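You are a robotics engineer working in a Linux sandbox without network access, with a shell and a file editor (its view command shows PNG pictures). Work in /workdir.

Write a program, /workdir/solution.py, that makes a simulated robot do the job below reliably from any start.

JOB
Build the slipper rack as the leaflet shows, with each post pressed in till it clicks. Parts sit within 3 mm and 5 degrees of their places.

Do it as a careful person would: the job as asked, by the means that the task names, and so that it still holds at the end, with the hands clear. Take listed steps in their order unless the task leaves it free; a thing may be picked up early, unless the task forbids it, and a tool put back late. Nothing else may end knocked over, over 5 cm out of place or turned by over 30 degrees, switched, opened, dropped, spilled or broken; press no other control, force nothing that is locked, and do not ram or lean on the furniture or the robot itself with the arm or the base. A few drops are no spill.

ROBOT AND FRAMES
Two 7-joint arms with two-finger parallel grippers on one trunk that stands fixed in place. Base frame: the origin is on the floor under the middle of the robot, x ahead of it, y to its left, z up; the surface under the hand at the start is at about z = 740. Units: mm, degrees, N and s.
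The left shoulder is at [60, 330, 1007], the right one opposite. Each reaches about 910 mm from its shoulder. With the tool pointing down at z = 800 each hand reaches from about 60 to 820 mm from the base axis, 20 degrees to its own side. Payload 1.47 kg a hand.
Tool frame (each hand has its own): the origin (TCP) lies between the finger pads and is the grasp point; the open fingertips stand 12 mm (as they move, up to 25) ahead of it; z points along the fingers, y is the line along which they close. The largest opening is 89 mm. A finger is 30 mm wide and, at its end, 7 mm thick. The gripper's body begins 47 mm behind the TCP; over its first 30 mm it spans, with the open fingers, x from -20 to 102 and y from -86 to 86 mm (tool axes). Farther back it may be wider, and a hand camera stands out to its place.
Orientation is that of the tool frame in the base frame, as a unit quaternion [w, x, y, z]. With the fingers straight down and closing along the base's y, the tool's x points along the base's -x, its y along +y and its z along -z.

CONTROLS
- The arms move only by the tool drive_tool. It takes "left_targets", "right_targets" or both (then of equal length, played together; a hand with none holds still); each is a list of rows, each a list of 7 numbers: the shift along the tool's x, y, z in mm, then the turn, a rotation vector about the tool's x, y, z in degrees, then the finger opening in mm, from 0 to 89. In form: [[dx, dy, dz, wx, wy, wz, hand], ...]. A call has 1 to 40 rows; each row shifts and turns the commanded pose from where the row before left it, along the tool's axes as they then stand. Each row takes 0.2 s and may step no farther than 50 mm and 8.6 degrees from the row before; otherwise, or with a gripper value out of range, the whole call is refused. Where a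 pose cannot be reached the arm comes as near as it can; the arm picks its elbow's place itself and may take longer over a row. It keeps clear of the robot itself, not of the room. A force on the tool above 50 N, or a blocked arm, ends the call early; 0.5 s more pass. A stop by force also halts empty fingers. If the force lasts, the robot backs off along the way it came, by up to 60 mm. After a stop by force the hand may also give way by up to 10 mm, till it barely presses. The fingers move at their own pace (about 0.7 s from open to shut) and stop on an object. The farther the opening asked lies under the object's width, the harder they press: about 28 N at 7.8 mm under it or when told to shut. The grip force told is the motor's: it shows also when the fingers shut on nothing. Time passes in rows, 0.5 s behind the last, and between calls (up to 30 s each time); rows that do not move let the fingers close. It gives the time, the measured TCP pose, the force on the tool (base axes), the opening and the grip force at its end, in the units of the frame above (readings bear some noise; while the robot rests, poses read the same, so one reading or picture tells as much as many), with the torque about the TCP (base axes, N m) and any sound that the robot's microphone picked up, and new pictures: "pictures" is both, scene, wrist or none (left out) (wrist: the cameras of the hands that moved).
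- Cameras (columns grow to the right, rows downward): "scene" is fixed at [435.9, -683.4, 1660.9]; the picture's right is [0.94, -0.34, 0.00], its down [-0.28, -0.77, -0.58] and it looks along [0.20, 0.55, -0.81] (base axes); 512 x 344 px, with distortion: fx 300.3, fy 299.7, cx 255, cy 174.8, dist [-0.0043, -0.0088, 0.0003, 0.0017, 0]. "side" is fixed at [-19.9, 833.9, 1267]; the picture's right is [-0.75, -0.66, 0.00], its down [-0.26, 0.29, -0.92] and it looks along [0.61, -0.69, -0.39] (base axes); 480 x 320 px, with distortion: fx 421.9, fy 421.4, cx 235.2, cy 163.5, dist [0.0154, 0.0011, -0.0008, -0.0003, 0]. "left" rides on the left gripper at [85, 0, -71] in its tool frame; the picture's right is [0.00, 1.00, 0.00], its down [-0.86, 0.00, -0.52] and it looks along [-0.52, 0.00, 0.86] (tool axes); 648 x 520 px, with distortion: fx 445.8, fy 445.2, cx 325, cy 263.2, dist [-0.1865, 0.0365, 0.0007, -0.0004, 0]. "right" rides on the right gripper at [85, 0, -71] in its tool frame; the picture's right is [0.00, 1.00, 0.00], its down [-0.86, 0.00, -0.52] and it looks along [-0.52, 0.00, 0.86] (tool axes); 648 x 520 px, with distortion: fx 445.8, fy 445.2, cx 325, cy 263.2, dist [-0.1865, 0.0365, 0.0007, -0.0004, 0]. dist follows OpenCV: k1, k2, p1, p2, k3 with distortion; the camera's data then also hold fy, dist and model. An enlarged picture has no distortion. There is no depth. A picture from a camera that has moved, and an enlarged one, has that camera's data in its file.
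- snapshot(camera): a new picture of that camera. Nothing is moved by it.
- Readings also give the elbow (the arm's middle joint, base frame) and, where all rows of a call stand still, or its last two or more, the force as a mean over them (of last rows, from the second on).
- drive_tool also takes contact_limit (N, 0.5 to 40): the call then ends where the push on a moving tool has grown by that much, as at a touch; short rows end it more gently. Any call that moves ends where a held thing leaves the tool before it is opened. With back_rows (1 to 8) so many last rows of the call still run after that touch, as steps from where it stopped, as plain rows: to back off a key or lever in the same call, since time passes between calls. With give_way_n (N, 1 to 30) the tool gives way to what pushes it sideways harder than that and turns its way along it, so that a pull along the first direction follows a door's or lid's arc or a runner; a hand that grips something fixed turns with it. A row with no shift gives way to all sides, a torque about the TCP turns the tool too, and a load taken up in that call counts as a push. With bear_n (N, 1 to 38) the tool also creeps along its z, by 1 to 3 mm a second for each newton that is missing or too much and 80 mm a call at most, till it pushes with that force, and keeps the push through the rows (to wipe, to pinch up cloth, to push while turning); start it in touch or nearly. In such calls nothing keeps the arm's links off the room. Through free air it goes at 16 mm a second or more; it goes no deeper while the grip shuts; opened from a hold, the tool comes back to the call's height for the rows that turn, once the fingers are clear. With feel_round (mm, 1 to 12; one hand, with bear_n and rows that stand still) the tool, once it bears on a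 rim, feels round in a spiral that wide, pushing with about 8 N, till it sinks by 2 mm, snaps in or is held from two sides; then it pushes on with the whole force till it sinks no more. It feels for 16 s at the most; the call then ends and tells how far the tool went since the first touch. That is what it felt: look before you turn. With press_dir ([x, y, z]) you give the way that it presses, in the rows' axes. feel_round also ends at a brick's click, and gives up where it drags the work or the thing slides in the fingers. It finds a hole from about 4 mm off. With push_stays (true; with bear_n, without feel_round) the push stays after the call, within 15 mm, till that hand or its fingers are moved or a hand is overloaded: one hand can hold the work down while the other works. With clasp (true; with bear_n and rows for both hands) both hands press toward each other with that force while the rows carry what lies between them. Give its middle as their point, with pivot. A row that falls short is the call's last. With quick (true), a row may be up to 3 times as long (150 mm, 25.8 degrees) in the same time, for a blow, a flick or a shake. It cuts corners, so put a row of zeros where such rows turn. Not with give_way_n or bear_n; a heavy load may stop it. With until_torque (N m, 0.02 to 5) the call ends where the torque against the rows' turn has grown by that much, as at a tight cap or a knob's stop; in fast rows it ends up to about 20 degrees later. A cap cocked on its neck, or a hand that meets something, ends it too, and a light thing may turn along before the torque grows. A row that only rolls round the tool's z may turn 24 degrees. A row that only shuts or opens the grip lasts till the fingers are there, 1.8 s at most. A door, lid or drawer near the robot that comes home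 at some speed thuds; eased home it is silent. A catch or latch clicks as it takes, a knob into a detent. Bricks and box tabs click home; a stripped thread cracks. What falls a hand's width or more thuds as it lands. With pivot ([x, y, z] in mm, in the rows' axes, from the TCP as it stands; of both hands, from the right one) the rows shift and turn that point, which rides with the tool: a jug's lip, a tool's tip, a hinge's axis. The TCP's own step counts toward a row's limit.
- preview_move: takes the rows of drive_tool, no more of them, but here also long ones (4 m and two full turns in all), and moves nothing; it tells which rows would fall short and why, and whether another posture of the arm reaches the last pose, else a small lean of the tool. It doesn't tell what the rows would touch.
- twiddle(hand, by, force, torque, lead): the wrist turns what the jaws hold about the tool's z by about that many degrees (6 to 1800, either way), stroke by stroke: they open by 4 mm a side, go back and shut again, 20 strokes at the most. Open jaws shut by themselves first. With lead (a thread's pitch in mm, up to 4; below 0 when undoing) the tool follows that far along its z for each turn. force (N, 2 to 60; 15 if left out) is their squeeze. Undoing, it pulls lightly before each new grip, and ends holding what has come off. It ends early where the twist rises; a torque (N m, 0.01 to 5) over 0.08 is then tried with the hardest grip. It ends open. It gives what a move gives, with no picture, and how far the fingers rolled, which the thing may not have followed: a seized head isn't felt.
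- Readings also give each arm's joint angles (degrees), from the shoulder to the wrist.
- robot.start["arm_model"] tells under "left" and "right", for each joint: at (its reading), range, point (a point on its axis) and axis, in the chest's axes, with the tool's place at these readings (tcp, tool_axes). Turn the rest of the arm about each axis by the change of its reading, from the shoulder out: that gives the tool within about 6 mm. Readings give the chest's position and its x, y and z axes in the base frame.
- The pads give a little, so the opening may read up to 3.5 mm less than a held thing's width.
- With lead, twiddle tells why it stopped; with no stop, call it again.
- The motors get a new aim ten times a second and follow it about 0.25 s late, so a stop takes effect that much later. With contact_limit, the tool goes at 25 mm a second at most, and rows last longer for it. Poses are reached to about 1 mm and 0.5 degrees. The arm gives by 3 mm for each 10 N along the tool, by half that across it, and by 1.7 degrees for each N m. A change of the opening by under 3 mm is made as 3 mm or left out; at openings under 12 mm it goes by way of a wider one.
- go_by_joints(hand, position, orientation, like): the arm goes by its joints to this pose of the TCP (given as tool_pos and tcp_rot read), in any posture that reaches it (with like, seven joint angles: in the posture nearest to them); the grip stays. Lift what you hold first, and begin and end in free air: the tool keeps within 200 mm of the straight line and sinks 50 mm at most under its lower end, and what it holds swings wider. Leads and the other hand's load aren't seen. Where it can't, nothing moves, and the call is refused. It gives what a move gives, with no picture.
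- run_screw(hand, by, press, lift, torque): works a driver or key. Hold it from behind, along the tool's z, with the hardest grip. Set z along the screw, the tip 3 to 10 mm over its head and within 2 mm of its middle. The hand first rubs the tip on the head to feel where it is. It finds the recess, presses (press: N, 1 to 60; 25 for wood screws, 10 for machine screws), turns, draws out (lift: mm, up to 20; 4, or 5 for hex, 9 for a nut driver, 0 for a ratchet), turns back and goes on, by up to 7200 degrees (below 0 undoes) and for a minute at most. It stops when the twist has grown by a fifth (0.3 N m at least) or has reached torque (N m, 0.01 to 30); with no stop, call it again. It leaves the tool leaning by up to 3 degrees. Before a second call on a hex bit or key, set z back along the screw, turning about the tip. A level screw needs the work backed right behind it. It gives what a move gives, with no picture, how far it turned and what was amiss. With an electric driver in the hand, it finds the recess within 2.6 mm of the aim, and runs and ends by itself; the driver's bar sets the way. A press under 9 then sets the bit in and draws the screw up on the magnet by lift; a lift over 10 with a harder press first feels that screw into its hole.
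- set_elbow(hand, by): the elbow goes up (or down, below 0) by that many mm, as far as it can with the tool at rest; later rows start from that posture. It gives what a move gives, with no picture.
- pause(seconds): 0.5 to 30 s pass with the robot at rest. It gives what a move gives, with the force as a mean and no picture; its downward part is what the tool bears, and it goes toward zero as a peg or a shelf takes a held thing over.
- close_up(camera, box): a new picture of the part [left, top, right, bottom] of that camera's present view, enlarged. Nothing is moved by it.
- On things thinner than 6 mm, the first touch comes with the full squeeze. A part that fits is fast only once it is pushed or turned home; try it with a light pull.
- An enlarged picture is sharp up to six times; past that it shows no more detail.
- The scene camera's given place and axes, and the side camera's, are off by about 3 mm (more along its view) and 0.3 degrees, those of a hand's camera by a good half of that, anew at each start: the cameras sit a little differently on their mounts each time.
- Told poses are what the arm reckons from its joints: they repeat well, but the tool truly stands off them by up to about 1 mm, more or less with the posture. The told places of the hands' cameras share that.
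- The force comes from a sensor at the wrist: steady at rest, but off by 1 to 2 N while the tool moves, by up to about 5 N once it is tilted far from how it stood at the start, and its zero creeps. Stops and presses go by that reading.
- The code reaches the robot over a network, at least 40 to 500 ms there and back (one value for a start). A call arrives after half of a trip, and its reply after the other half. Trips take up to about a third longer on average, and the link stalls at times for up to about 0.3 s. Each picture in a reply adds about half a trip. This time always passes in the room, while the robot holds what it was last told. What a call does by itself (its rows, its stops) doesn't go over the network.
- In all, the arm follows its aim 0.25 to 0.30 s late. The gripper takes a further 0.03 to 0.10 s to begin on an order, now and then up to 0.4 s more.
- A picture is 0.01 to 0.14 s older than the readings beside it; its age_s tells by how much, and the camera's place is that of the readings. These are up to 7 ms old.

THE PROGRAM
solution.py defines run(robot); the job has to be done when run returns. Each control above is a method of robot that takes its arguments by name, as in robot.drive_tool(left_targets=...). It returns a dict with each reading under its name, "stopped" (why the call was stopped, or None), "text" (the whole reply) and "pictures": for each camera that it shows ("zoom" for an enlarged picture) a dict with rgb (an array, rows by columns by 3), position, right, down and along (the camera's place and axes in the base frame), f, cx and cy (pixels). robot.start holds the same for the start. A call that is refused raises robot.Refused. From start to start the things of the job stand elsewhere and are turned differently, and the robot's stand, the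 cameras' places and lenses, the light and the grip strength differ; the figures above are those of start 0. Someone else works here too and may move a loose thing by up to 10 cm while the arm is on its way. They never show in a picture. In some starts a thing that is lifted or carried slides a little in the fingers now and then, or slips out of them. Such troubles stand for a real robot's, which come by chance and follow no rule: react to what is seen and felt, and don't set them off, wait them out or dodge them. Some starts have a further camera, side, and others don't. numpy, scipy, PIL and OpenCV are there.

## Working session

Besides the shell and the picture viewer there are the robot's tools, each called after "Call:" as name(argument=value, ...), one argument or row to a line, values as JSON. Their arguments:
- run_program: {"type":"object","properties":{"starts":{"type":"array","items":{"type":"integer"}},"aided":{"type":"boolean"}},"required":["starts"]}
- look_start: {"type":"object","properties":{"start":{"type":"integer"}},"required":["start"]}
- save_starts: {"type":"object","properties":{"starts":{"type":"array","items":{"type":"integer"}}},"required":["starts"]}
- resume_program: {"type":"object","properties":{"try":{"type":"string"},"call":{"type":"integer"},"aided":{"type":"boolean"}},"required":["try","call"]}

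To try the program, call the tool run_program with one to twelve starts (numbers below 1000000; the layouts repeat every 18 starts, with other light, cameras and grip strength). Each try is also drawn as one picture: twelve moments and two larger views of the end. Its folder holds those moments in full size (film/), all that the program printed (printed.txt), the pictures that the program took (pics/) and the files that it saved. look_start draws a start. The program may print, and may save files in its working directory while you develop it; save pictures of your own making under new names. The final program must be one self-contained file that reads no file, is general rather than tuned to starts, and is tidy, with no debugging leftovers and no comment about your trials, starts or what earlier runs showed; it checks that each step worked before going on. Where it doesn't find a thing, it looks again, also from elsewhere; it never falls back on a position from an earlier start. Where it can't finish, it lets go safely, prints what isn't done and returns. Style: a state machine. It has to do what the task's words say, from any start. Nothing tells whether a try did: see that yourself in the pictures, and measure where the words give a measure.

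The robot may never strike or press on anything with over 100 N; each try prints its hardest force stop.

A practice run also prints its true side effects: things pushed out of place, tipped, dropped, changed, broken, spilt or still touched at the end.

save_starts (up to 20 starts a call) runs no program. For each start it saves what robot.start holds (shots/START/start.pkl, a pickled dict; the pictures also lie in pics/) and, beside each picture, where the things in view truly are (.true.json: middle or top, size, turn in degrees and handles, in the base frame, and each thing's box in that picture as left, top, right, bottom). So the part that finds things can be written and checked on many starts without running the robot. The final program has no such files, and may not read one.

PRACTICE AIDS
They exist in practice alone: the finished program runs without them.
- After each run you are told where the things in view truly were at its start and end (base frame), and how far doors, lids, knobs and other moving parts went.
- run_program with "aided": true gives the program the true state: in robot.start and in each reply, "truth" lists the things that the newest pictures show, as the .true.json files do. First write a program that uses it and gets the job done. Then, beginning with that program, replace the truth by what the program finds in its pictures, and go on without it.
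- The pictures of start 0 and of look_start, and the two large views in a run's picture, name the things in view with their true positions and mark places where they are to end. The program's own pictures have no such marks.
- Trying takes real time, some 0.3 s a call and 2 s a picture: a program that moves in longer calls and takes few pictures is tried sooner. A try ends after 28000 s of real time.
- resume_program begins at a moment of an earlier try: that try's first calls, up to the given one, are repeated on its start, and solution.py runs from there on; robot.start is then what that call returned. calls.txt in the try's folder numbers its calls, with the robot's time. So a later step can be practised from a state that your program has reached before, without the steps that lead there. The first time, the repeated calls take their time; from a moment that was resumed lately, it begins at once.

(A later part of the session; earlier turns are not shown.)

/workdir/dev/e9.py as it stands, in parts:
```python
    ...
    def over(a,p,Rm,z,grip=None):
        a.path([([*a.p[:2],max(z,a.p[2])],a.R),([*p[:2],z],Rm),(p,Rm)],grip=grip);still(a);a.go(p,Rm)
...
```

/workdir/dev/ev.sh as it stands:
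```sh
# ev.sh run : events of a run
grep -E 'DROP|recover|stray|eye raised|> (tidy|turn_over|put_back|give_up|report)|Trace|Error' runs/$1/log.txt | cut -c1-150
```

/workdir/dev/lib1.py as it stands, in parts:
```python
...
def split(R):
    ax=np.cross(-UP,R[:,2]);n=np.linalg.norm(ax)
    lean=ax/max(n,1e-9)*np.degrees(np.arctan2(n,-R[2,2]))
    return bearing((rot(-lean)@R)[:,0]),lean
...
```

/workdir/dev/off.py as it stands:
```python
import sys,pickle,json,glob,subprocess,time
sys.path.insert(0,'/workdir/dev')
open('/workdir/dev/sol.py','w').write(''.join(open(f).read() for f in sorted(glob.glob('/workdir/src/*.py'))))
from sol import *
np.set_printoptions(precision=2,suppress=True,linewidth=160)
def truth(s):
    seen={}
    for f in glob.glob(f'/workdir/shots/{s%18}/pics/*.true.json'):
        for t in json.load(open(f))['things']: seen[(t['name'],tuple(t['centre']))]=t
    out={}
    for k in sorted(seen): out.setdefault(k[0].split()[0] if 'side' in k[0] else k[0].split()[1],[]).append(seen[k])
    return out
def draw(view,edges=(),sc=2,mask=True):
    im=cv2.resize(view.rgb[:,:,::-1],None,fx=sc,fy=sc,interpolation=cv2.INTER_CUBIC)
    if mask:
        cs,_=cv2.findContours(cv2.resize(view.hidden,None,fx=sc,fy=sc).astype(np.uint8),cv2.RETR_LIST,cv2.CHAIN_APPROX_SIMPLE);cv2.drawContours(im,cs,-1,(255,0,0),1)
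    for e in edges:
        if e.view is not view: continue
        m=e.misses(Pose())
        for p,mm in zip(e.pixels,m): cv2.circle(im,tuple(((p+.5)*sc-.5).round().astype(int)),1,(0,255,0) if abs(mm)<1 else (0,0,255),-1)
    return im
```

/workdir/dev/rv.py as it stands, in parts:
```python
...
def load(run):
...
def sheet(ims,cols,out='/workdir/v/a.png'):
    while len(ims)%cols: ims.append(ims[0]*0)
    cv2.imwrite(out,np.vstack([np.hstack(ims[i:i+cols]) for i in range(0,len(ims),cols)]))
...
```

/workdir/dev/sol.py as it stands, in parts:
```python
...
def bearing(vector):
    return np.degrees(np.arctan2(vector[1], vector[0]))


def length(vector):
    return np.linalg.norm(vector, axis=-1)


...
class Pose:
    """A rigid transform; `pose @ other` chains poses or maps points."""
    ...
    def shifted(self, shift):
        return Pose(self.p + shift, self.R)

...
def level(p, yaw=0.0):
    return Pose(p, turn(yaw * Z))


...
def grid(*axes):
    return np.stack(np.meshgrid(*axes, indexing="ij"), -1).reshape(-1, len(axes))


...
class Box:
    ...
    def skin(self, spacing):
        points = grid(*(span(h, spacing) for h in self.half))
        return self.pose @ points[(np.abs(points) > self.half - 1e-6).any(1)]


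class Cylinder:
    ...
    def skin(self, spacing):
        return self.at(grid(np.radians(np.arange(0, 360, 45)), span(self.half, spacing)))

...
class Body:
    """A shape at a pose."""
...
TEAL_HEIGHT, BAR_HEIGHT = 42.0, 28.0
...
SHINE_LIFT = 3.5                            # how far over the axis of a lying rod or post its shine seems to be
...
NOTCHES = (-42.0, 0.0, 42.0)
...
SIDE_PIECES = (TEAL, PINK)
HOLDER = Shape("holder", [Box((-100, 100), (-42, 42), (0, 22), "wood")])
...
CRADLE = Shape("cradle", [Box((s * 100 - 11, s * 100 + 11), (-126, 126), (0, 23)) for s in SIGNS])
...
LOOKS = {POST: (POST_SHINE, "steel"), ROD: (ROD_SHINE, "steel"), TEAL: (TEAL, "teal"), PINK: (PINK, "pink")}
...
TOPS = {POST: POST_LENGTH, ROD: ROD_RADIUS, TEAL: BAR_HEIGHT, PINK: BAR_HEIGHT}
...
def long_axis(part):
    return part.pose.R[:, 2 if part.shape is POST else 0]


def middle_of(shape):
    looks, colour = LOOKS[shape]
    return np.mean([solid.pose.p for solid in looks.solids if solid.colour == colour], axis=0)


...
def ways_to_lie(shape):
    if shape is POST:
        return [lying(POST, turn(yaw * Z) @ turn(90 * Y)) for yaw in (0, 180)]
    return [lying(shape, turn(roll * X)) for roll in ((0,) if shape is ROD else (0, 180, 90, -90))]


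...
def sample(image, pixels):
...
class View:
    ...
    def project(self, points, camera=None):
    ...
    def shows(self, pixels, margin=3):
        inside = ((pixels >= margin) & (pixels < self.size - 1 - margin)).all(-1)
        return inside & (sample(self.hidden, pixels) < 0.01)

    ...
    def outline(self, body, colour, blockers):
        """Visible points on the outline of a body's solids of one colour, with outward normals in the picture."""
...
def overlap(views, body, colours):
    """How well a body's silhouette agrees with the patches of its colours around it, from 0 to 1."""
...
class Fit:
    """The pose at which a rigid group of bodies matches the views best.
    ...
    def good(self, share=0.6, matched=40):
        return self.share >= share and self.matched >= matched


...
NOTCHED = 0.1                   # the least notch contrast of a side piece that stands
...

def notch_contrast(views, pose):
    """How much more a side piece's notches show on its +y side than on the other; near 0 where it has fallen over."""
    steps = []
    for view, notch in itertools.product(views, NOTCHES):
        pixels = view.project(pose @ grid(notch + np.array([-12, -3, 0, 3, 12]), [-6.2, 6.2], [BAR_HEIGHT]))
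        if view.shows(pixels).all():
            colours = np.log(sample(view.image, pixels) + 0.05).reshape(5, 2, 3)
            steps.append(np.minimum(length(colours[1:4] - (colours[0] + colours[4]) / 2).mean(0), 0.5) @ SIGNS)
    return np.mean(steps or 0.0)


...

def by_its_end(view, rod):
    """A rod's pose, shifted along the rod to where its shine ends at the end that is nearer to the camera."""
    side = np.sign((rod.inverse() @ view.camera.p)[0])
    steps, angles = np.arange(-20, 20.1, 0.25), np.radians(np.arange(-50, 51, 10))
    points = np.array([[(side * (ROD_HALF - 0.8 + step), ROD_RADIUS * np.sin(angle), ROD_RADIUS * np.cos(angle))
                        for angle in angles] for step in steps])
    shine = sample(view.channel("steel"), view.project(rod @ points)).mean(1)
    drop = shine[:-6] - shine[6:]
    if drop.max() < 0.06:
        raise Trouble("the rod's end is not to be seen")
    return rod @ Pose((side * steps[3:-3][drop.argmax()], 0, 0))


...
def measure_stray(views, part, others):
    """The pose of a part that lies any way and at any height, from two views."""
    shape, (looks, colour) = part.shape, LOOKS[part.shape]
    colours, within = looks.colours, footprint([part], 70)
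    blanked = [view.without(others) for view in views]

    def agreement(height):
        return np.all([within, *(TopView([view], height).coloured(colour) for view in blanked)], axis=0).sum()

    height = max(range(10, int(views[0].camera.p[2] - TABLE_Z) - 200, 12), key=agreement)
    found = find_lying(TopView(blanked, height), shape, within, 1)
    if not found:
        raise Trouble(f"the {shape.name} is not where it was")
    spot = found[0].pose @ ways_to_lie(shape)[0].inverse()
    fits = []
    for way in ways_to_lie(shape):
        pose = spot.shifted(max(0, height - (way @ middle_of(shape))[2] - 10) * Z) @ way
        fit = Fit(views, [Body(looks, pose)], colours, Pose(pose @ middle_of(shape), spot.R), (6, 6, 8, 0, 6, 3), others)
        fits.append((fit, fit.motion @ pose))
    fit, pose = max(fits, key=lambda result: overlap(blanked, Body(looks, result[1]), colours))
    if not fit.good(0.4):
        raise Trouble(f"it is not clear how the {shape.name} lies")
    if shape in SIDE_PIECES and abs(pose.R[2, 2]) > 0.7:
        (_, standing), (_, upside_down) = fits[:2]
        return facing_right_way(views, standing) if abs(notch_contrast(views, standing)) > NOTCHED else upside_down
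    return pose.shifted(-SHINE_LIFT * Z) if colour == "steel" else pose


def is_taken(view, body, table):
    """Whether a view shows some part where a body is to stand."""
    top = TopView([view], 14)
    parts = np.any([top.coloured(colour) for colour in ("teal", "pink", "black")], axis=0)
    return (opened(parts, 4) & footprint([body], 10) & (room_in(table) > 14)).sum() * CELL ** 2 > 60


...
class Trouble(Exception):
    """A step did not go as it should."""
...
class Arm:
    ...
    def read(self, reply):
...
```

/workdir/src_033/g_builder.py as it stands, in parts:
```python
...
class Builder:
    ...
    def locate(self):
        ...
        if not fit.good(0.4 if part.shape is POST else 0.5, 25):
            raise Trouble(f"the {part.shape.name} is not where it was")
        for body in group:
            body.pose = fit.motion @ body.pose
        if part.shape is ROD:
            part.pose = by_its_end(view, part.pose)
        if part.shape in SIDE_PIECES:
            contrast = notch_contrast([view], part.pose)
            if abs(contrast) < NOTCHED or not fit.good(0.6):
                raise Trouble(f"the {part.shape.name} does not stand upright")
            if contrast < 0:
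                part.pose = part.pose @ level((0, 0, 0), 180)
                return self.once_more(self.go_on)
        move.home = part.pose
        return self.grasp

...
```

View /workdir/v/a.png

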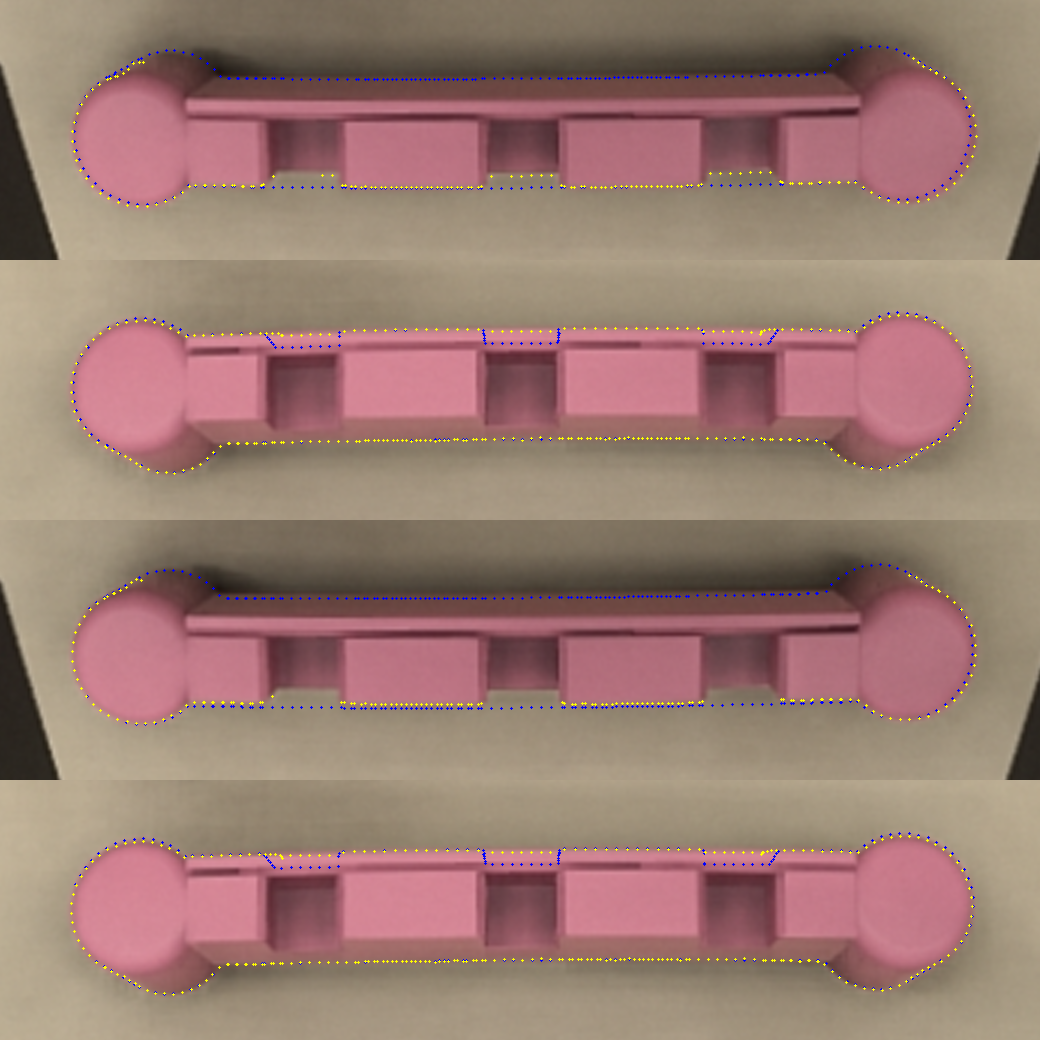

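```bash
cd /workdir && python - <<'E'
s=open('src/d_finding.py').read()
old=s[s.index('def notch_contrast'):s.index('def by_its_end')]
new='''def notch_marks(views, pose, across):
    """How much a side piece's notches stand out from its top, along a line so far from its middle."""
    steps = []
    for view, notch in itertools.product(views, NOTCHES):
        pixels = view.project(pose @ grid(notch + np.array([-12, -3, 0, 3, 12]), [across], [BAR_HEIGHT]))
        if view.shows(pixels).all():
            colours = np.log(sample(view.image, pixels) + 0.05)
            steps.append(min(length(colours[1:4] - (colours[0] + colours[4]) / 2).mean(), 0.5))
    return np.mean(steps or 0.0)


def notch_contrast(views, pose):
    """How much more a side piece's notches show on its +y side than on the other; near 0 where it has fallen over."""
    return notch_marks(views, pose, 6.2) - notch_marks(views, pose, -6.2)


def facing_right_way(views, pose):
    return pose if notch_contrast(views, pose) > 0 else pose @ level((0, 0, 0), 180)


'''
s=s.replace(old,new)
old=s[s.index('    fits = []\n'):s.index('def is_taken')]
new='''
    def settle(way):
        def fitted(lift, spreads):
            pose = spot.shifted(lift * Z) @ way
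            fit = Fit(views, [Body(looks, pose)], colours, Pose(pose @ middle_of(shape), spot.R), spreads, others)
            return fit, fit.motion @ pose

        free = fitted(max(0, height - (way @ middle_of(shape))[2] - 10), (6, 6, 8, 0, 6, 3))
        resting = fitted(0, (6, 6, 0.2, 0, 0, 3)) if shape in SIDE_PIECES else free
        return resting if resting[0].share > 0.88 * free[0].share else free

    fits = [settle(way) for way in ways_to_lie(shape)]
    fit, pose = max(fits, key=lambda result: overlap(blanked, Body(looks, result[1]), colours))
    if not fit.good(0.4):
        raise Trouble(f"it is not clear how the {shape.name} lies")
    if shape in SIDE_PIECES and abs(pose.R[2, 2]) > 0.7:
        (_, standing), (_, upside_down) = fits[:2]
        return facing_right_way(views, standing) if notch_marks(views, standing, 0) > NOTCHED else upside_down
    return pose.shifted(-SHINE_LIFT * Z) if colour == "steel" else pose


'''
s=s.replace(old,new)
open('src/d_finding.py','w').write(s)
E
cat > dev/t11.py <<'E'
from rv import *
import sol
# t11.py kinds run... : measure_stray on all examined pairs
ims=[]
for run in sys.argv[2:]:
    vs=load(run);i=0;last=None
    while i<len(vs)-1:
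        if vs[i].state=='tidy' and vs[i+1].state=='tidy':
            views=vs[i:i+2];mid=(views[0].camera.p+views[1].camera.p)/2
            part=min((b for b in views[0].bodies if b.shape in TOPS),key=lambda b:length((b.pose@middle_of(b.shape)-mid)[:2]))
            key=(part.shape.name,tuple((mid[:2]/25).round()))
            cnt=last[1]+1 if last and last[0]==key else 0;last=(key,cnt)
            if part.shape.name in sys.argv[1] and cnt<2:
                others=[b for b in views[0].bodies if b is not part and b.shape not in(HOLDER,CRADLE)]
                fs=[];F=sol.Fit
                class G(F):
                    def __init__(s,*a,**k): F.__init__(s,*a,**k);fs.append(s)
                sol.Fit=G
                try:
                    p=measure_stray(views,part,others);b=Body(part.shape,p)
                    up=level(np.r_[(p@middle_of(b.shape))[:2],b.skin()[:,2].min()],p.yaw)
                    msg='%s low %.1f tilt %.0f roll %d marks %.2f contr %.2f'%(part.shape.name,b.skin()[:,2].min()-740,np.degrees(np.arcsin(long_axis(b)[2])),round(bearing(p.R[2,:0:-1])),notch_marks(views,up,0),notch_contrast(views,up))
                except Trouble as e: msg=str(e);b=None
                sol.Fit=F
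                print(run,i,msg,' '.join('%.2f'%f.share for f in fs),flush=True)
                v=views[1];im=v.rgb[...,::-1].copy()
                if b:
                    for c in LOOKS[b.shape][0].colours:
                        for q in v.outline(Body(LOOKS[b.shape][0],p),c,())[1]: im[int(q[1]+.5),int(q[0]+.5)]=(0,255,255)
                c=np.clip(v.project(part.pose@middle_of(part.shape)).astype(int),170,(648-170,520-170));im=cv2.resize(im[c[1]-170:c[1]+170,c[0]-170:c[0]+170],(230,230),interpolation=cv2.INTER_AREA)
                cv2.putText(im,f'{run[1:3]}s{run[9:]} {i} r{msg.split("roll")[-1][:5]}',(3,14),0,.45,(0,0,255),1);ims.append(im)
            i+=2
        else: i+=1
sheet(ims,6,sys.argv[0] and '/workdir/v/'+('a' if sys.argv[2]<'034' else 'b')+'.png')
E
(timeout 570 python dev/t11.py tealpink 027_start46 028_start2 028_start4 028_start6 028_start7 028_start12 033_start7 > /tmp/a.txt & timeout 570 python dev/t11.py tealpink 034_start3 034_start5 034_start8 034_start9 034_start12 > /tmp/b.txt; wait; cat /tmp/a.txt /tmp/b.txt)
```

```text
027_start46 0 teal low -0.0 tilt 0 roll -90 marks 0.26 contr 0.43 0.55 0.60 0.53 0.33 0.59 0.59 0.71 0.71
027_start46 2 teal low -0.2 tilt 0 roll 0 marks 0.50 contr 0.43 0.85 0.84 0.71 0.39 0.42 0.54 0.35 0.52
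027_start46 4 pink low 0.1 tilt 0 roll -90 marks 0.01 contr 0.48 0.73 0.46 0.61 0.47 0.60 0.60 0.72 0.73
027_start46 6 pink low 0.1 tilt 0 roll 0 marks 0.50 contr 0.48 0.69 0.69 0.68 0.45 0.44 0.30 0.36 0.40
028_start2 44 teal low -0.1 tilt 0 roll 0 marks 0.50 contr 0.37 0.82 0.83 0.69 0.54 0.41 0.51 0.37 0.48
028_start4 41 teal low -0.0 tilt 0 roll 0 marks 0.50 contr 0.46 0.56 0.61 0.67 0.27 0.44 0.31 0.35 0.43
028_start4 48 teal low -0.0 tilt 0 roll 0 marks 0.50 contr 0.39 0.97 0.97 0.68 0.32 0.40 0.30 0.42 0.52
028_start4 50 pink low 0.1 tilt 0 roll 0 marks 0.50 contr 0.46 0.61 0.57 0.67 0.44 0.44 0.30 0.37 0.41
028_start4 57 pink low 0.1 tilt 0 roll 0 marks 0.50 contr 0.47 0.57 0.56 0.67 0.42 0.45 0.29 0.38 0.41
028_start4 59 pink low 0.3 tilt 0 roll 0 marks 0.50 contr 0.47 0.96 0.94 0.66 0.49 0.45 0.39 0.44 0.42
028_start6 47 teal low 0.0 tilt 0 roll 0 marks 0.50 contr 0.40 0.79 0.79 0.70 0.49 0.41 0.26 0.33 0.40
028_start7 50 teal low 0.1 tilt 0 roll 0 marks 0.50 contr 0.43 0.81 0.82 0.71 0.56 0.42 0.29 0.36 0.37
028_start7 52 pink low 0.0 tilt 0 roll 0 marks 0.50 contr 0.46 0.59 0.58 0.67 0.40 0.44 0.30 0.36 0.40
028_start7 59 pink low 0.1 tilt 0 roll 0 marks 0.50 contr 0.47 0.59 0.59 0.65 0.42 0.44 0.30 0.39 0.39
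028_start7 68 teal low 14.1 tilt 0 roll 90 marks 0.02 contr 0.05 0.40 0.39 0.43 0.44 0.52 0.44 0.58 0.31
028_start7 72 teal low 14.7 tilt 0 roll 90 marks 0.02 contr 0.04 0.40 0.39 0.43 0.32 0.61 0.46 0.60 0.30
028_start12 11 teal low -0.4 tilt 0 roll 0 marks 0.50 contr 0.43 0.87 0.81 0.72 0.51 0.41 0.41 0.36 0.51
028_start12 19 teal low -0.3 tilt 0 roll 0 marks 0.50 contr 0.43 0.86 0.82 0.72 0.53 0.41 0.54 0.39 0.51
028_start12 134 teal low 0.0 tilt 0 roll 0 marks 0.50 contr 0.43 0.76 0.77 0.70 0.49 0.41 0.26 0.34 0.41
033_start7 0 teal low 14.6 tilt 0 roll 90 marks 0.03 contr 0.04 0.40 0.38 0.37 0.32 0.53 0.45 0.60 0.31
033_start7 2 teal low 0.2 tilt 0 roll 180 marks 0.02 contr 0.00 0.70 0.42 0.78 0.79 0.37 0.23 0.41 0.41
033_start7 4 teal low 0.1 tilt 0 roll 0 marks 0.50 contr 0.42 0.79 0.79 0.72 0.57 0.41 0.30 0.36 0.38
034_start3 11 teal low 0.1 tilt 0 roll 90 marks 0.03 contr -0.00 0.66 0.66 0.68 0.42 0.72 0.68 0.58 0.53
034_start3 13 teal low -0.1 tilt 0 roll 0 marks 0.50 contr 0.41 0.88 0.87 0.70 0.29 0.41 0.39 0.35 0.45
034_start3 89 pink low 0.1 tilt 0 roll 0 marks 0.50 contr 0.44 0.67 0.67 0.59 0.46 0.44 0.35 0.39 0.42
034_start3 96 pink low 0.1 tilt 0 roll 0 marks 0.50 contr 0.45 0.68 0.65 0.58 0.43 0.45 0.35 0.39 0.42
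034_start3 98 pink low 2.7 tilt -0 roll 180 marks 0.02 contr 0.01 0.64 0.44 0.83 0.67 0.47 0.47 0.46 0.49
034_start3 100 pink low 0.3 tilt 0 roll 0 marks 0.50 contr 0.47 0.69 0.63 0.62 0.43 0.45 0.39 0.39 0.42
034_start5 43 teal low 16.3 tilt -0 roll 90 marks 0.26 contr -0.47 0.39 0.32 0.61 0.33 0.72 0.39 0.59 0.30
034_start5 45 teal low -0.0 tilt 0 roll 0 marks 0.50 contr 0.39 0.87 0.88 0.66 0.44 0.40 0.31 0.35 0.42
034_start5 92 pink low 0.1 tilt 0 roll 90 marks 0.02 contr -0.48 0.54 0.53 0.57 0.54 0.78 0.79 0.58 0.60
034_start5 94 pink low 0.1 tilt 0 roll 0 marks 0.50 contr 0.45 0.69 0.69 0.61 0.41 0.45 0.36 0.39 0.43
034_start5 96 pink low 0.3 tilt 0 roll 180 marks 0.02 contr -0.01 0.64 0.48 0.84 0.84 0.44 0.44 0.45 0.29
034_start8 41 teal low 0.2 tilt 0 roll 90 marks 0.03 contr 0.00 0.61 0.54 0.63 0.41 0.63 0.58 0.52 0.53
034_start8 43 teal low -0.0 tilt 0 roll 0 marks 0.50 contr 0.44 0.87 0.87 0.72 0.29 0.41 0.40 0.36 0.44
034_start8 79 pink low 102.8 tilt -3 roll 0 marks 0.36 contr 0.15 0.47 0.26 0.47 0.25 0.41 0.31 0.40 0.32
034_start8 87 pink low 0.2 tilt 0 roll 90 marks 0.02 contr -0.48 0.58 0.40 0.68 0.40 0.64 0.83 0.59 0.62
034_start8 89 pink low -0.1 tilt 0 roll 90 marks 0.02 contr -0.48 0.51 0.42 0.59 0.60 0.83 0.82 0.61 0.61
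034_start8 91 pink low 0.3 tilt 0 roll 0 marks 0.50 contr 0.45 0.87 0.85 0.65 0.48 0.45 0.35 0.38 0.42
034_start8 93 pink low 128.4 tilt -0 roll 0 marks 0.50 contr 0.46 0.94 0.42 0.81 0.45 0.61 0.41 0.46 0.30
034_start8 95 pink low 0.2 tilt 0 roll 0 marks 0.50 contr 0.46 0.67 0.67 0.67 0.45 0.44 0.31 0.36 0.40
034_start9 74 pink low -4.2 tilt -2 roll -90 marks 0.01 contr 0.49 0.70 0.63 0.61 0.49 0.46 0.46 0.62 0.50
034_start9 76 pink low 0.1 tilt 0 roll 90 marks 0.01 contr -0.49 0.53 0.41 0.52 0.51 0.74 0.74 0.56 0.57
034_start9 83 pink low -0.2 tilt 0 roll 90 marks 0.03 contr -0.48 0.61 0.44 0.71 0.61 0.84 0.83 0.65 0.64
034_start9 85 pink low -0.1 tilt 0 roll 0 marks 0.50 contr 0.36 0.69 0.68 0.60 0.41 0.45 0.40 0.40 0.42
034_start9 92 pink low 0.1 tilt 0 roll 0 marks 0.50 contr 0.46 0.69 0.68 0.60 0.45 0.43 0.35 0.41 0.42
034_start9 94 pink low 0.3 tilt 0 roll 180 marks 0.01 contr -0.00 0.63 0.43 0.81 0.83 0.47 0.46 0.45 0.30
034_start9 96 pink low 0.0 tilt 0 roll 0 marks 0.50 contr 0.43 0.69 0.68 0.61 0.41 0.44 0.35 0.38 0.42
034_start12 84 pink low -0.0 tilt 0 roll 0 marks 0.50 contr 0.41 0.67 0.72 0.61 0.41 0.44 0.34 0.38 0.43
034_start12 91 pink low -0.1 tilt 0 roll 90 marks 0.03 contr -0.48 0.58 0.41 0.69 0.57 0.83 0.83 0.63 0.63
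034_start12 98 pink low 0.3 tilt -8 roll 90 marks 0.04 contr -0.46 0.49 0.45 0.52 0.23 0.81 0.36 0.63 0.37
034_start12 105 pink low 2.5 tilt -8 roll 90 marks 0.03 contr -0.47 0.64 0.47 0.68 0.33 0.88 0.46 0.57 0.41
034_start12 112 pink low 0.0 tilt 0 roll -90 marks 0.03 contr 0.48 0.63 0.61 0.51 0.47 0.57 0.51 0.67 0.63
034_start12 119 pink low -0.1 tilt 0 roll -90 marks 0.03 contr 0.47 0.65 0.41 0.50 0.37 0.68 0.64 0.77 0.73
034_start12 139 pink low 0.1 tilt 0 roll 0 marks 0.50 contr 0.45 0.88 0.88 0.66 0.46 0.46 0.36 0.39 0.43
034_start12 141 pink low -0.2 tilt 0 roll -90 marks 0.03 contr 0.46 0.60 0.36 0.44 0.42 0.64 0.54 0.78 0.74
034_start12 146 pink low -0.2 tilt 0 roll -90 marks 0.02 contr 0.49 0.67 0.39 0.59 0.52 0.63 0.54 0.77 0.70
```

```bash
cd /workdir && python - <<'E'
s=open('src/g_builder.py').read()
s=s.replace("if abs(contrast) < NOTCHED or not fit.good(0.6):","if min(abs(contrast), notch_marks([view], part.pose, 0)) < NOTCHED or not fit.good(0.6):")
open('src/g_builder.py','w').write(s)
E
sh dev/ev.sh 034_start12 | grep -v 'eye raised' | cut -c1-110 | head -52; grep -B7 'recover.*pink slipped' runs/034_start12/log.txt | cut -c1-150 | head -60
```

```text
   DROP post in align
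> recover t 850.5 call 316 the post slipped out of the fingers
> recover t 1027.7 call 384 the post slipped out of the fingers
> tidy t 1066.5 call 398
   stray post mid [701.1 486.8 771. ] axis [1.  9.9 0.7] roll 1 notch 0.01
> turn_over t 1099.8 call 408
> recover t 1215.5 call 447 the pink slipped out of the fingers
> tidy t 1255.0 call 461
   stray pink mid [467.3 405.5 758.1] axis [-3.5  9.4 -0. ] roll 180 notch 0.00
> turn_over t 1287.7 call 470
> put_back t 1339.4 call 485
> recover t 1348.6 call 486 the pink slipped out of the fingers
> tidy t 1387.4 call 499
   stray pink mid [640.8 617.4 752.6] axis [-8.7  4.9 -0. ] roll 90 notch 0.17
> turn_over t 1416.2 call 507
   DROP pink in turn_over
> recover t 1423.4 call 509 the pink slipped out of the fingers
> tidy t 1462.3 call 523
   stray pink mid [596.2 373.1 762.9] axis [-9.7  2.1 -1.3] roll 90 notch 0.15
   DROP pink in grasp
> recover t 1494.7 call 532 the pink slipped out of the fingers
> tidy t 1539.3 call 549
   stray pink mid [595.9 364.9 765.8] axis [-9.5  2.6 -1.4] roll 90 notch 0.11
> recover t 1577.5 call 558 the pink slipped out of the fingers
> tidy t 1618.1 call 572
   stray pink mid [776.  728.7 755.2] axis [-3.8  9.3 -0.4] roll -90 notch -0.09
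> recover t 1650.2 call 581 the fingers did not get hold of the pink
> tidy t 1696.3 call 598
   stray pink mid [793.4 735.5 752.7] axis [-3.8  9.2 -0.5] roll -90 notch -0.18
> recover t 1729.8 call 608 the fingers did not get hold of the pink
> tidy t 1772.2 call 623
   stray pink mid [809.8 743.5 749.9] axis [-4.4  9.  -0.4] roll -90 notch -0.17
> tidy t 1828.6 call 640
   stray pink mid [809.9 743.4 751.5] axis [-4.4  9.  -0.5] roll -90 notch -0.19
> recover t 1876.0 call 655 the pink slipped out of the fingers
> tidy t 1915.5 call 668
   stray pink mid [663.3 658.9 754.6] axis [-5.7  8.2 -0. ] roll 0 notch 0.37
   stray pink mid [809.9 743.6 751. ] axis [-4.4  9.  -0.5] roll -90 notch -0.19
> tidy t 2017.1 call 703
   stray pink mid [810.  743.5 750.9] axis [-4.4  9.  -0.4] roll -90 notch -0.18
> recover t 2031.7 call 708 no pink can be taken to its place
> recover t 2078.7 call 723 no pink can be taken to its place
> recover t 2128.3 call 740 no pink can be taken to its place
> recover t 2173.9 call 755 no pink can be taken to its place
> recover t 2220.9 call 771 no pink can be taken to its place
> recover t 2264.2 call 785 no pink can be taken to its place
> recover t 2308.0 call 799 no pink can be taken to its place
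> recover t 2356.0 call 815 no pink can be taken to its place
> recover t 2399.4 call 829 no pink can be taken to its place
> recover t 2443.9 call 843 no pink can be taken to its place
> recover t 2490.7 call 859 no pink can be taken to its place
> recover t 2540.9 call 876 no pink can be taken to its place
> grasp t 1201.9 call 442
    #443 l n4 [474.5 535.2 818.2] h-2.5 l0.4 F [1.4 0.4 1.5] w 31.9 J 4 14 -31 129 11 39 -36 
    #444 l n13 [475.9 535.3 767.9] h-2.4 l0.5 F [1.2 0.4 2. ] w 31.9 J 1 21 -26 129 18 33 -42 
    #445 l n1 [475.9 535.2 768.1] h-2.4 l0.5 F [1.1 0.3 1.7] w 16.8 J 1 21 -26 129 18 33 -42 
    #446 l n6 [475.8 534.7 807.8] h-2.4 l0.6 F [1.5 0.2 1.2] w 16.8 J 3 15 -29 129 13 38 -38 
> align t 1211.3 call 446
    #447 l n35 [ 473.   373.2 1020.7] h-60.7 l0.2 F [1.6 0.2 1.3] w 0.0 J 20 -13 -24 121 -6 72 -62 ['heard: thud', 'stopped in row 16 (left hand): the
> recover t 1215.5 call 447 the pink slipped out of the fingers
--
    #482 l n1 [ 449.5   -0.3 1099.2] h-89.9 l44.9 F [1.4 0.1 3.7] w 17.3 J 50 -11 -22 119 43 56 -82 
    #483 r n1 [ 449.4  -70.4 1149.9] h-89.8 l45.1 F [-0.1 -0.4  0.5] w 47.5 J -30 -19 36 114 57 83 86 
    #484 r n6 [ 449.4 -123.9 1203.2] h-89.8 l45.1 F [-0.4 -0.2  0.5] w 47.5 J -32 -18 29 105 54 94 87 
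    #485 r n21 [ 479.1 -539.7 1060.4] h-25.1 l0.2 F [-0.5 -0.3  0.7] w 47.5 J -39 -2 12 104 0 78 -2 
> put_back t 1339.4 call 485
> set_down t 1339.4 call 485
    #486 l n40 [651.9 656.  854.1] h118.8 l0.2 F [1.3 0.3 1.4] w 0.0 J -4 58 -46 62 39 75 73 ['heard: thud', 'stopped in row 40 (left hand): the held 
> recover t 1348.6 call 486 the pink slipped out of the fingers
--
    #505 l n13 [624.1 629.4 768.3] h-29.2 l0.2 F [2.  0.6 1.4] w 37.9 J -6 51 -30 82 28 55 -73 
    #506 l n1 [624.1 629.4 768.3] h-29.2 l0.2 F [1.9 0.7 1.5] w 24.0 J -6 51 -30 82 29 55 -73 
    #507 l n6 [623.8 629.1 808.4] h-29.2 l0.2 F [2.2 0.6 0.9] w 24.0 J -6 47 -31 81 26 59 -72 
> turn_over t 1416.2 call 507
   DROP pink in turn_over
    #508 l n21 [ 534.   339.  1099.9] h-56.4 l20.2 F [2.4 0.6 2.6] w 0.0 J 14 1 -26 95 20 88 -69 ['heard: thud']
    #509 l n1 [ 534.   339.  1099.9] h-56.4 l20.2 F [2.4 0.6 2.6] w 0.0 J 14 1 -26 95 20 88 -69 
> recover t 1423.4 call 509 the pink slipped out of the fingers
--
> grasp t 1477.2 call 527
    #528 l n13 [588.  389.2 822.6] h-13.2 l15.5 F [2.2 0.9 1.6] w 38.4 J 28 27 -42 115 45 49 -56 
    #529 l n13 [595.3 377.  775.4] h-13.2 l15.5 F [2.4 0.9 1.8] w 38.4 J 25 33 -37 114 51 45 -59 
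    #530 l n1 [595.1 377.1 775.5] h-13.2 l15.5 F [2.5 1.  2. ] w 26.9 J 25 33 -37 114 51 45 -59 
   DROP pink in grasp
    #531 l n6 [595.4 377.2 807.4] h-13.2 l15.4 F [2.3 0.9 1.9] w 0.0 J 26 29 -39 114 47 47 -56 
    #532 l n1 [595.4 377.2 807.4] h-13.2 l15.4 F [2.4 0.9 1.8] w 0.0 J 26 29 -39 114 47 47 -56 
> recover t 1494.7 call 532 the pink slipped out of the fingers
--
> grasp t 1552.5 call 553
    #554 l n15 [588.6 381.5 826.6] h-16.4 l15.4 F [2.2 0.8 1.7] w 37.7 J 1 21 -12 116 29 43 -47 
    #555 l n13 [595.4 368.  778.1] h-16.4 l15.4 F [2.1 0.7 1.7] w 37.7 J 1 27 -10 116 32 37 -50 
    #556 l n1 [595.3 368.2 778.4] h-16.3 l16.0 F [2.  0.8 2.1] w 26.9 J 1 27 -9 116 33 37 -50 
    #557 l n6 [595.5 368.  818.2] h-16.3 l16.0 F [2.3 0.8 1.1] w 26.9 J 2 22 -11 116 30 42 -47 
> set_down t 1569.7 call 557
    #558 l n31 [658.4 658.6 820.6] h118.7 l2.1 F [1.7 0.9 1.2] w 0.0 J -8 58 -37 62 30 69 77 ['heard: thud', 'stopped in row 31 (left hand): the held 
> recover t 1577.5 call 558 the pink slipped out of the fingers
--
    #651 l n2 [659.6 659.5 843.6] h119.1 l0.3 F [2.7 0.7 1.1] w 31.7 J -7 59 -42 59 36 74 75 
   fit v[133] pink pink [-0.9 -0.9  0.   0.   0.   0.3  0.1] share 0.87 n 327 [660.6 659.3 740. ] h119.1 l0.0
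> grasp t 1866.2 call 651
    #652 l n4 [660.7 658.7 818.1] h119.1 l0.4 F [2.5 0.6 1.4] w 31.7 J -8 60 -41 60 37 71 75 
    #653 l n13 [660.2 659.3 767.4] h119.0 l0.3 F [2.5 0.8 1.5] w 31.7 J -8 64 -39 62 38 66 74 
    #654 l n1 [660.1 659.4 767.6] h119.0 l0.3 F [2.6 0.8 1.6] w 16.8 J -8 64 -39 62 38 66 74 
    #655 l n6 [660.7 658.6 807.9] h119.0 l0.3 F [2.8 0.7 1.2] w 0.0 J -8 61 -40 61 36 70 75 ['stopped in row 6 (left hand): the held thing left the to
> recover t 1876.0 call 655 the pink slipped out of the fingers
```

```bash
cd /workdir && grep -B9 'recover.*not get hold' runs/034_start12/log.txt | cut -c1-190;  grep -B9 'recover.*not get hold' runs/034_start3/log.txt | cut -c1-190; grep -A6 'stray pink mid .811' runs/034_start9/log.txt | cut -c1-190; python dev/rv.py 2 1 034_start12:112,113
```

```text
   fit v[112, 113] pink pink [ 0.4  4.3 -2.3  0.   2.2  1.1 -0.4] share 0.57 n 419 [771.8 726.8 750.5] h112.1 l2.2
   fit v[112, 113] pink pink [ 0.6 -0.3  1.   0.   2.4  1.1 -0.7] share 0.67 n 502 [776.  728.7 755.2] h112.1 l2.4
   stray pink mid [776.  728.7 755.2] axis [-3.8  9.3 -0.4] roll -90 notch -0.09
> grasp t 1632.2 call 576
    #577 l n17 [736.8 712.3 820.1] h112.2 l32.1 F [ 1.5  1.4 -0.4] w 38.4 J -4 62 -40 70 64 35 47 
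    #578 l n13 [761.7 722.1 777.9] h112.2 l32.1 F [ 1.4  1.3 -0.1] w 38.4 J -9 72 -39 57 63 35 52 
    #579 l n1 [761.2 722.3 777.1] h112.2 l32.1 F [ 1.3  1.4 -0.4] w 0.0 J -9 72 -39 57 63 35 52 
    #580 l n1 [761.3 722.3 777.5] h112.2 l32.1 F [ 1.4  1.4 -0.4] w 37.9 J -9 72 -39 57 63 35 52 
    #581 l n5 [737.  712.9 820.4] h112.1 l31.9 F [ 1.5  1.4 -0.6] w 37.9 J -5 62 -40 70 63 35 48 
> recover t 1650.2 call 581 the fingers did not get hold of the pink
--
   fit v[119, 120] pink pink [ 1.4  4.1 -2.3  0.   2.5  1.3  0.4] share 0.68 n 562 [789.7 733.9 750.5] h112.3 l2.5
   fit v[119, 120] pink pink [ 1.6  0.  -1.5  0.   2.7  1.3  0.4] share 0.77 n 600 [793.4 735.5 752.7] h112.3 l2.7
   stray pink mid [793.4 735.5 752.7] axis [-3.8  9.2 -0.5] roll -90 notch -0.18
> grasp t 1712.2 call 603
    #604 l n17 [752.8 718.  819.4] h112.2 l32.0 F [1.5 1.3 0. ] w 37.9 J -22 58 -12 66 29 26 65 
    #605 l n13 [777.7 730.  776.9] h112.3 l32.0 F [1.4 1.7 0. ] w 37.9 J -23 71 -13 49 27 30 68 
    #606 l n1 [777.3 729.3 776.3] h112.2 l32.0 F [ 1.5  1.4 -0.4] w 0.0 J -23 71 -13 50 27 30 68 
    #607 l n1 [777.3 729.3 776.6] h112.2 l32.0 F [ 1.4  1.3 -0.3] w 37.9 J -23 71 -13 50 27 30 68 
    #608 l n5 [752.6 719.8 819. ] h112.2 l32.0 F [ 1.6  1.2 -0.1] w 37.9 J -22 58 -12 66 29 26 65 
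> recover t 1729.8 call 608 the fingers did not get hold of the pink
    #507 l n25 [656.6 522.9 843.2] h-96.6 l0.1 F [-1.4  0.5 -1.2] w 31.9 J -17 38 -1 84 1 58 -115 
    #508 l n2 [656.6 523.1 843.8] h-96.6 l0.1 F [-1.5  0.6 -1.2] w 31.9 J -17 38 -1 84 1 58 -115 
   fit v[83] pink pink [-0.1  1.6  0.   0.   0.  -0.2  0. ] share 0.85 n 320 [655.4 521.7 740. ] h83.2 l0.0
> grasp t 1209.4 call 508
    #509 l n4 [655.3 521.5 818. ] h-96.6 l0.1 F [-1.2 -0.2 -1.7] w 31.9 J -17 39 -1 86 1 55 -115 
    #510 l n13 [655.8 522.3 768.5] h-97.1 l0.2 F [-1.5  0.3 -1.3] w 31.9 J -16 44 -2 87 2 49 -116 
    #511 l n1 [655.8 522.1 768.5] h-97.1 l0.2 F [-1.4  0.2 -1.2] w 0.0 J -16 44 -2 87 2 49 -116 
    #512 l n1 [655.9 522.1 768.5] h-97.1 l0.2 F [-1.4  0.1 -1.1] w 31.9 J -16 44 -2 87 2 49 -116 
    #513 l n5 [655.6 521.7 819.6] h-97.1 l0.2 F [-0.9  0.2 -1.3] w 31.9 J -16 39 -2 86 2 55 -116 
> recover t 1219.2 call 513 the fingers did not get hold of the pink
   stray pink mid [811.6 526.6 752.9] axis [-2.3  9.7 -0.4] roll -90 notch -0.11
> grasp t 980.9 call 443
    #444 l n18 [782.1 520.9 821.2] h103.1 l21.7 F [0.  0.1 0.7] w 38.1 J 11 59 -42 71 50 44 64 
    #445 l n13 [801.5 524.4 774.3] h103.2 l21.8 F [-0.1  0.3  0.1] w 38.1 J 8 68 -40 62 52 43 65 
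    #446 l n1 [801.6 524.1 774.8] h103.2 l22.0 F [-0.2  0.4  0.4] w 26.9 J 8 68 -40 62 52 43 65 
    #447 l n6 [802.3 523.7 814.5] h103.2 l22.0 F [-0.1  0.7  0. ] w 26.9 J 8 64 -42 62 50 46 66 
> set_down t 995.7 call 447
```

View /workdir/v/a.png

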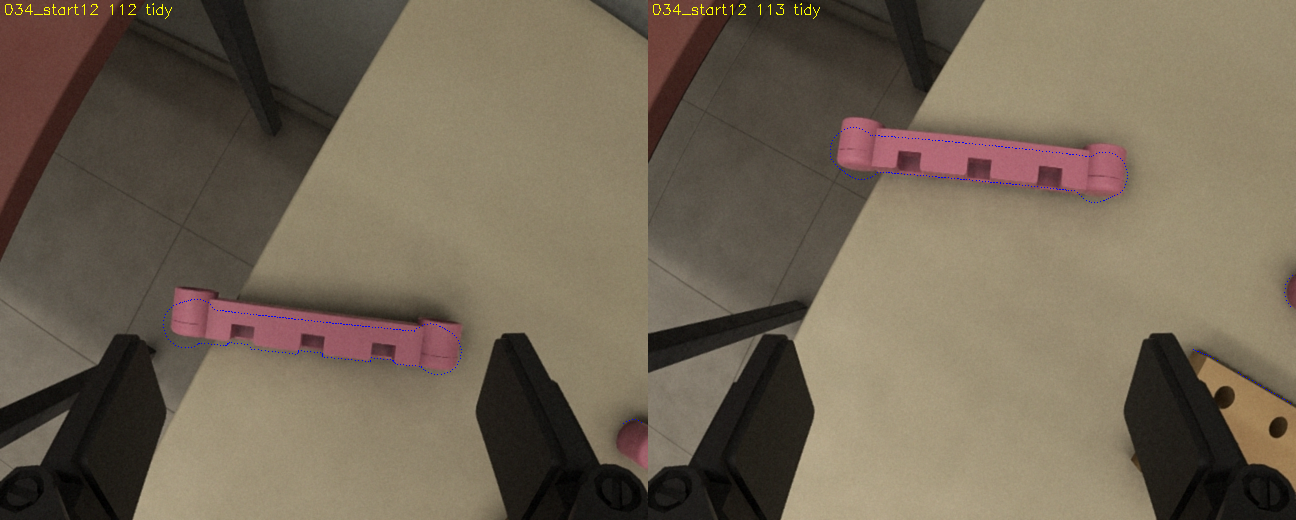

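```bash
cd /workdir && grep -v '#' runs/034_start15/log.txt | awk '/DROP post/{f=1} f' | grep -vE '^> (choose|find_rack|withdraw)' | cut -c1-160 | head -24;  grep -n 'does not go in' runs/034_start15/log.txt
```

```text
   DROP post in insert
> align t 1198.0 call 430
   fit v[86] post cap+black [ 0.3 -0.5  8.4  0.   3.4  0.  -0.3] share 0.33 n 22 [612.2 232.2 987.8] h-20.5 l13.0
   fit v[86] base black+teal+pink+cap [-0.4 -0.1  0.   0.   0.  -0.   0. ] share 0.84 n 109 [598.4 200.2 866. ] h90.0 l0.0
> insert t 1201.3 call 432
> align t 1213.5 call 439
   fit v[87] post cap+black [ 0.3 -0.1  7.2 -0.  -1.5 -0.   0. ] share 0.03 n 2 [612.1 232.  989.8] h-20.3 l8.2
   fit v[87] base black+teal+pink+cap [-0.3 -0.5  0.   0.   0.  -0.   0. ] share 0.83 n 104 [598.9 199.9 866. ] h90.0 l0.0
> insert t 1218.1 call 442
> align t 1228.5 call 448
   fit v[88] post cap+black [0. 0. 0. 0. 0. 0. 0.] share 0.00 n 0 [611.3 231.6 996.8] h-20.8 l9.6
   fit v[88] base black+teal+pink+cap [ 0.1  0.3  0.   0.   0.  -0.1  0. ] share 0.83 n 100 [598.7 200.  866. ] h89.9 l0.0
> insert t 1233.3 call 451
> recover t 1243.6 call 457 the post does not go in
> put_back t 1245.5 call 458
> set_down t 1245.5 call 458
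> recover t 1251.7 call 460 something is under the post
> put_back t 1253.7 call 461
> set_down t 1253.7 call 461
> recover t 1257.7 call 463 something is under the post
> put_back t 1259.7 call 464
> set_down t 1259.7 call 464
> recover t 1263.7 call 466 something is under the post
> put_back t 1265.6 call 467
685:> recover t 1243.6 call 457 the post does not go in
```

```bash
cd /workdir && sh dev/ev.sh 034_start15 | head -12; sed -n 632,692p runs/034_start15/log.txt | cut -c1-165 | grep -vE 'fit v' | head -48; python dev/rv.py 3 0.66 034_start15:85,86,87
```

```text
> recover t 71.0 call 22 the base slipped out of the fingers
> recover t 812.5 call 314 the post slipped out of the fingers
> tidy t 854.2 call 330
   stray post mid [550.2 -27.4 768.1] axis [-9.1 -4.2  0. ] roll 0 notch 0.01
> tidy t 954.3 call 357
> recover t 962.7 call 361 it is not clear how the post lies
> tidy t 1007.8 call 377
   stray post mid [550.  -27.1 768.2] axis [-9.1 -4.1 -0. ] roll 180 notch -0.01
> tidy t 1117.9 call 407
   stray post mid [568.5 -17.9 769.8] axis [ 9.1  4.  -1.4] roll -178 notch 0.09
   DROP post in insert
> recover t 1243.6 call 457 the post does not go in
> align t 1180.7 call 421
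    #422 l n14 [607.4 233.4 997.8] h-19.8 l10.0 F [ 0.  -0.5 -0.3] w 18.9 J -6 9 16 104 -1 58 -10 ['stops so far: 1']
    #423 l n2 [607.6 233.6 997.7] h-19.8 l10.0 F [-0.1 -0.5 -0.2] w 18.9 J -6 9 16 104 -1 58 -10 ['stops so far: 1']
> insert t 1185.8 call 423
   DROP post in insert
    #424 l n7 [597.8 200.3 993.3] h-20.8 l10.2 F [-0.3 -0.6  0. ] w 18.9 J -4 8 18 106 -2 56 -6 ['stops so far: 1']
    #425 l n1 [597.8 200.3 993.3] h-20.8 l10.2 F [-0.4 -0.6  0. ] w 18.9 J -4 8 18 106 -2 56 -6 ['stops so far: 1']
    #426 l n4 [599.1 199.5 993.1] h-20.4 l10.0 F [-0.9 -0.5  6.6] w 18.9 J -3 9 18 105 -2 57 -5 ['stops so far: 1']
    #427 l n16 [600.2 199.2 993.3] h-20.4 l9.6 F [ 0.  -0.3  1.4] w 18.9 J -3 9 18 105 -2 57 -5 ['stops so far: 1', 'stopped in row 3 (left hand): the force on']
    #428 l n4 [600.1 199.2 993. ] h-20.4 l9.8 F [-0.6  0.1  8.2] w 18.9 J -3 9 18 105 -2 57 -5 ['stops so far: 1']
    #429 l n3 [599.9 199.5 993.2] h-20.4 l9.7 F [ 0.3 -0.5  2.2] w 18.9 J -3 9 18 105 -2 57 -6 ['stops so far: 1']
    #430 l n2 [597.5 200.1 993.2] h-20.6 l9.8 F [ 0.5 -0.6  3. ] w 18.9 J -3 8 18 106 -2 57 -6 ['stops so far: 1']
> align t 1198.0 call 430
    #431 l n5 [610.3 232.4 996.3] h-20.6 l9.6 F [-0.7 -0.5 -0.1] w 18.9 J -5 9 16 104 -1 58 -10 ['stops so far: 1']
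    #432 l n2 [610.3 232.3 996.5] h-20.6 l9.6 F [-0.6 -0.4  0. ] w 18.9 J -5 9 16 104 -1 58 -10 ['stops so far: 1']
> insert t 1201.3 call 432
    #433 l n5 [599.3 202.6 995.7] h-20.4 l10.2 F [0.7 3.2 2.3] w 19.1 J -3 8 17 106 -3 57 -5 ['stops so far: 1']
    #434 l n4 [599.3 199.3 994.2] h-20.5 l10.3 F [ 0.5  2.5 10. ] w 20.0 J -3 8 17 106 -2 56 -6 ['stops so far: 1']
    #435 l n17 [599.7 198.3 994.9] h-20.6 l9.9 F [-0.1  1.5  2. ] w 20.0 J -3 9 17 105 -2 57 -6 ['stops so far: 1', 'stopped in row 4 (left hand): the force on']
    #436 l n4 [599.6 198.2 994.1] h-20.6 l9.7 F [0.1 1.3 7.9] w 20.0 J -3 9 17 105 -2 57 -6 ['stops so far: 1']
    #437 l n4 [599.6 198.3 994.1] h-20.6 l9.8 F [0.  1.1 9.1] w 20.0 J -3 9 17 105 -1 57 -6 ['stops so far: 1']
    #438 l n3 [599.4 198.8 994.2] h-20.7 l9.4 F [0.6 0.9 2.4] w 20.0 J -3 9 17 105 -1 58 -6 ['stops so far: 1']
    #439 l n2 [598.3 198.4 994.2] h-20.8 l9.8 F [ 0.6 -0.2  2.8] w 20.0 J -3 8 17 105 -1 57 -6 ['stops so far: 1']
> align t 1213.5 call 439
    #440 l n5 [609.7 233.1 995. ] h-20.5 l9.5 F [-0.4 -0.7 -0.5] w 19.6 J -5 9 15 104 -1 58 -10 ['stops so far: 1']
    #441 l n2 [610.3 232.2 997.4] h-20.4 l9.8 F [-0.4 -0.6 -0.3] w 19.6 J -5 9 15 104 -1 58 -10 ['stops so far: 1']
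    #442 l n2 [610.3 232.3 997.3] h-20.4 l9.8 F [-0.4 -0.6 -0.3] w 19.6 J -5 9 15 104 -1 58 -10 ['stops so far: 1']
> insert t 1218.1 call 442
    #443 l n5 [598.8 200.2 996.1] h-20.4 l10.1 F [-0.1  1.8  2.6] w 19.6 J -2 8 17 105 -2 57 -6 ['stops so far: 1']
    #444 l n4 [600.6 199.1 994.9] h-20.8 l10.3 F [ 0.3  1.6 12.3] w 19.6 J -2 8 17 105 -2 56 -6 ['stops so far: 1']
    #445 l n17 [601.1 198.4 994.9] h-20.8 l9.7 F [-0.4  0.9  1.3] w 19.6 J -2 9 17 104 -2 57 -6 ['stops so far: 1', 'stopped in row 4 (left hand): the force on']
    #446 l n4 [601.5 198.2 994.9] h-20.7 l9.9 F [-0.2  1.1  8.3] w 19.6 J -2 9 17 104 -2 57 -6 ['stops so far: 1']
    #447 l n3 [601.1 198.4 994.9] h-20.7 l9.7 F [1.6 1.1 2.4] w 19.6 J -2 9 17 104 -2 58 -6 ['stops so far: 1']
    #448 l n2 [598.7 199.  994.5] h-20.2 l9.5 F [0.8 0.8 3.8] w 20.0 J -2 9 16 105 -2 58 -5 ['stops so far: 1']
> align t 1228.5 call 448
    #449 l n5 [610.5 232.  995.4] h-20.4 l9.7 F [-0.4 -0.4 -0.2] w 19.6 J -4 10 15 104 -1 58 -10 ['stops so far: 1']
    #450 l n2 [610.9 231.4 997.4] h-20.8 l9.7 F [-0.3 -0.6  0. ] w 19.6 J -4 10 15 103 -1 58 -10 ['stops so far: 1']
    #451 l n2 [610.9 231.5 997.4] h-20.8 l9.7 F [-0.3 -0.5 -0.1] w 19.6 J -4 10 15 103 -1 58 -10 ['stops so far: 1']
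> insert t 1233.3 call 451
    #452 l n5 [598.  199.6 995.2] h-20.8 l10.0 F [0.8 1.5 2.7] w 19.6 J -2 8 16 106 -2 57 -6 ['stops so far: 1']
    #453 l n4 [599.6 199.4 995.3] h-20.8 l10.2 F [-0.5  1.4 11.9] w 19.6 J -2 8 16 105 -2 57 -6 ['stops so far: 1']
    #454 l n18 [600.3 199.2 995.2] h-20.4 l10.0 F [0.1 1.  1. ] w 19.6 J -2 9 16 105 -2 57 -6 ['stops so far: 1', 'stopped in row 4 (left hand): the force on']
    #455 l n4 [600.6 198.7 995.2] h-20.2 l10.2 F [-0.5  1.   9.3] w 19.6 J -2 9 16 105 -2 57 -5 ['stops so far: 1']
    #456 l n3 [600.2 199.2 995.2] h-20.4 l9.8 F [0.  0.5 2.7] w 19.6 J -2 9 16 105 -2 58 -6 ['stops so far: 1']
    #457 l n2 [599.1 199.8 995.2] h-20.7 l9.8 F [0.8 0.4 3.9] w 19.6 J -2 8 16 105 -1 57 -6 ['stops so far: 1']
> recover t 1243.6 call 457 the post does not go in
> withdraw t 1243.6 call 457
    #458 l n5 [ 598.7  199.6 1052.9] h-20.8 l9.4 F [-0.5 -0.3 -0.4] w 19.6 J -2 8 16 97 -1 67 -7 ['stops so far: 1']
```

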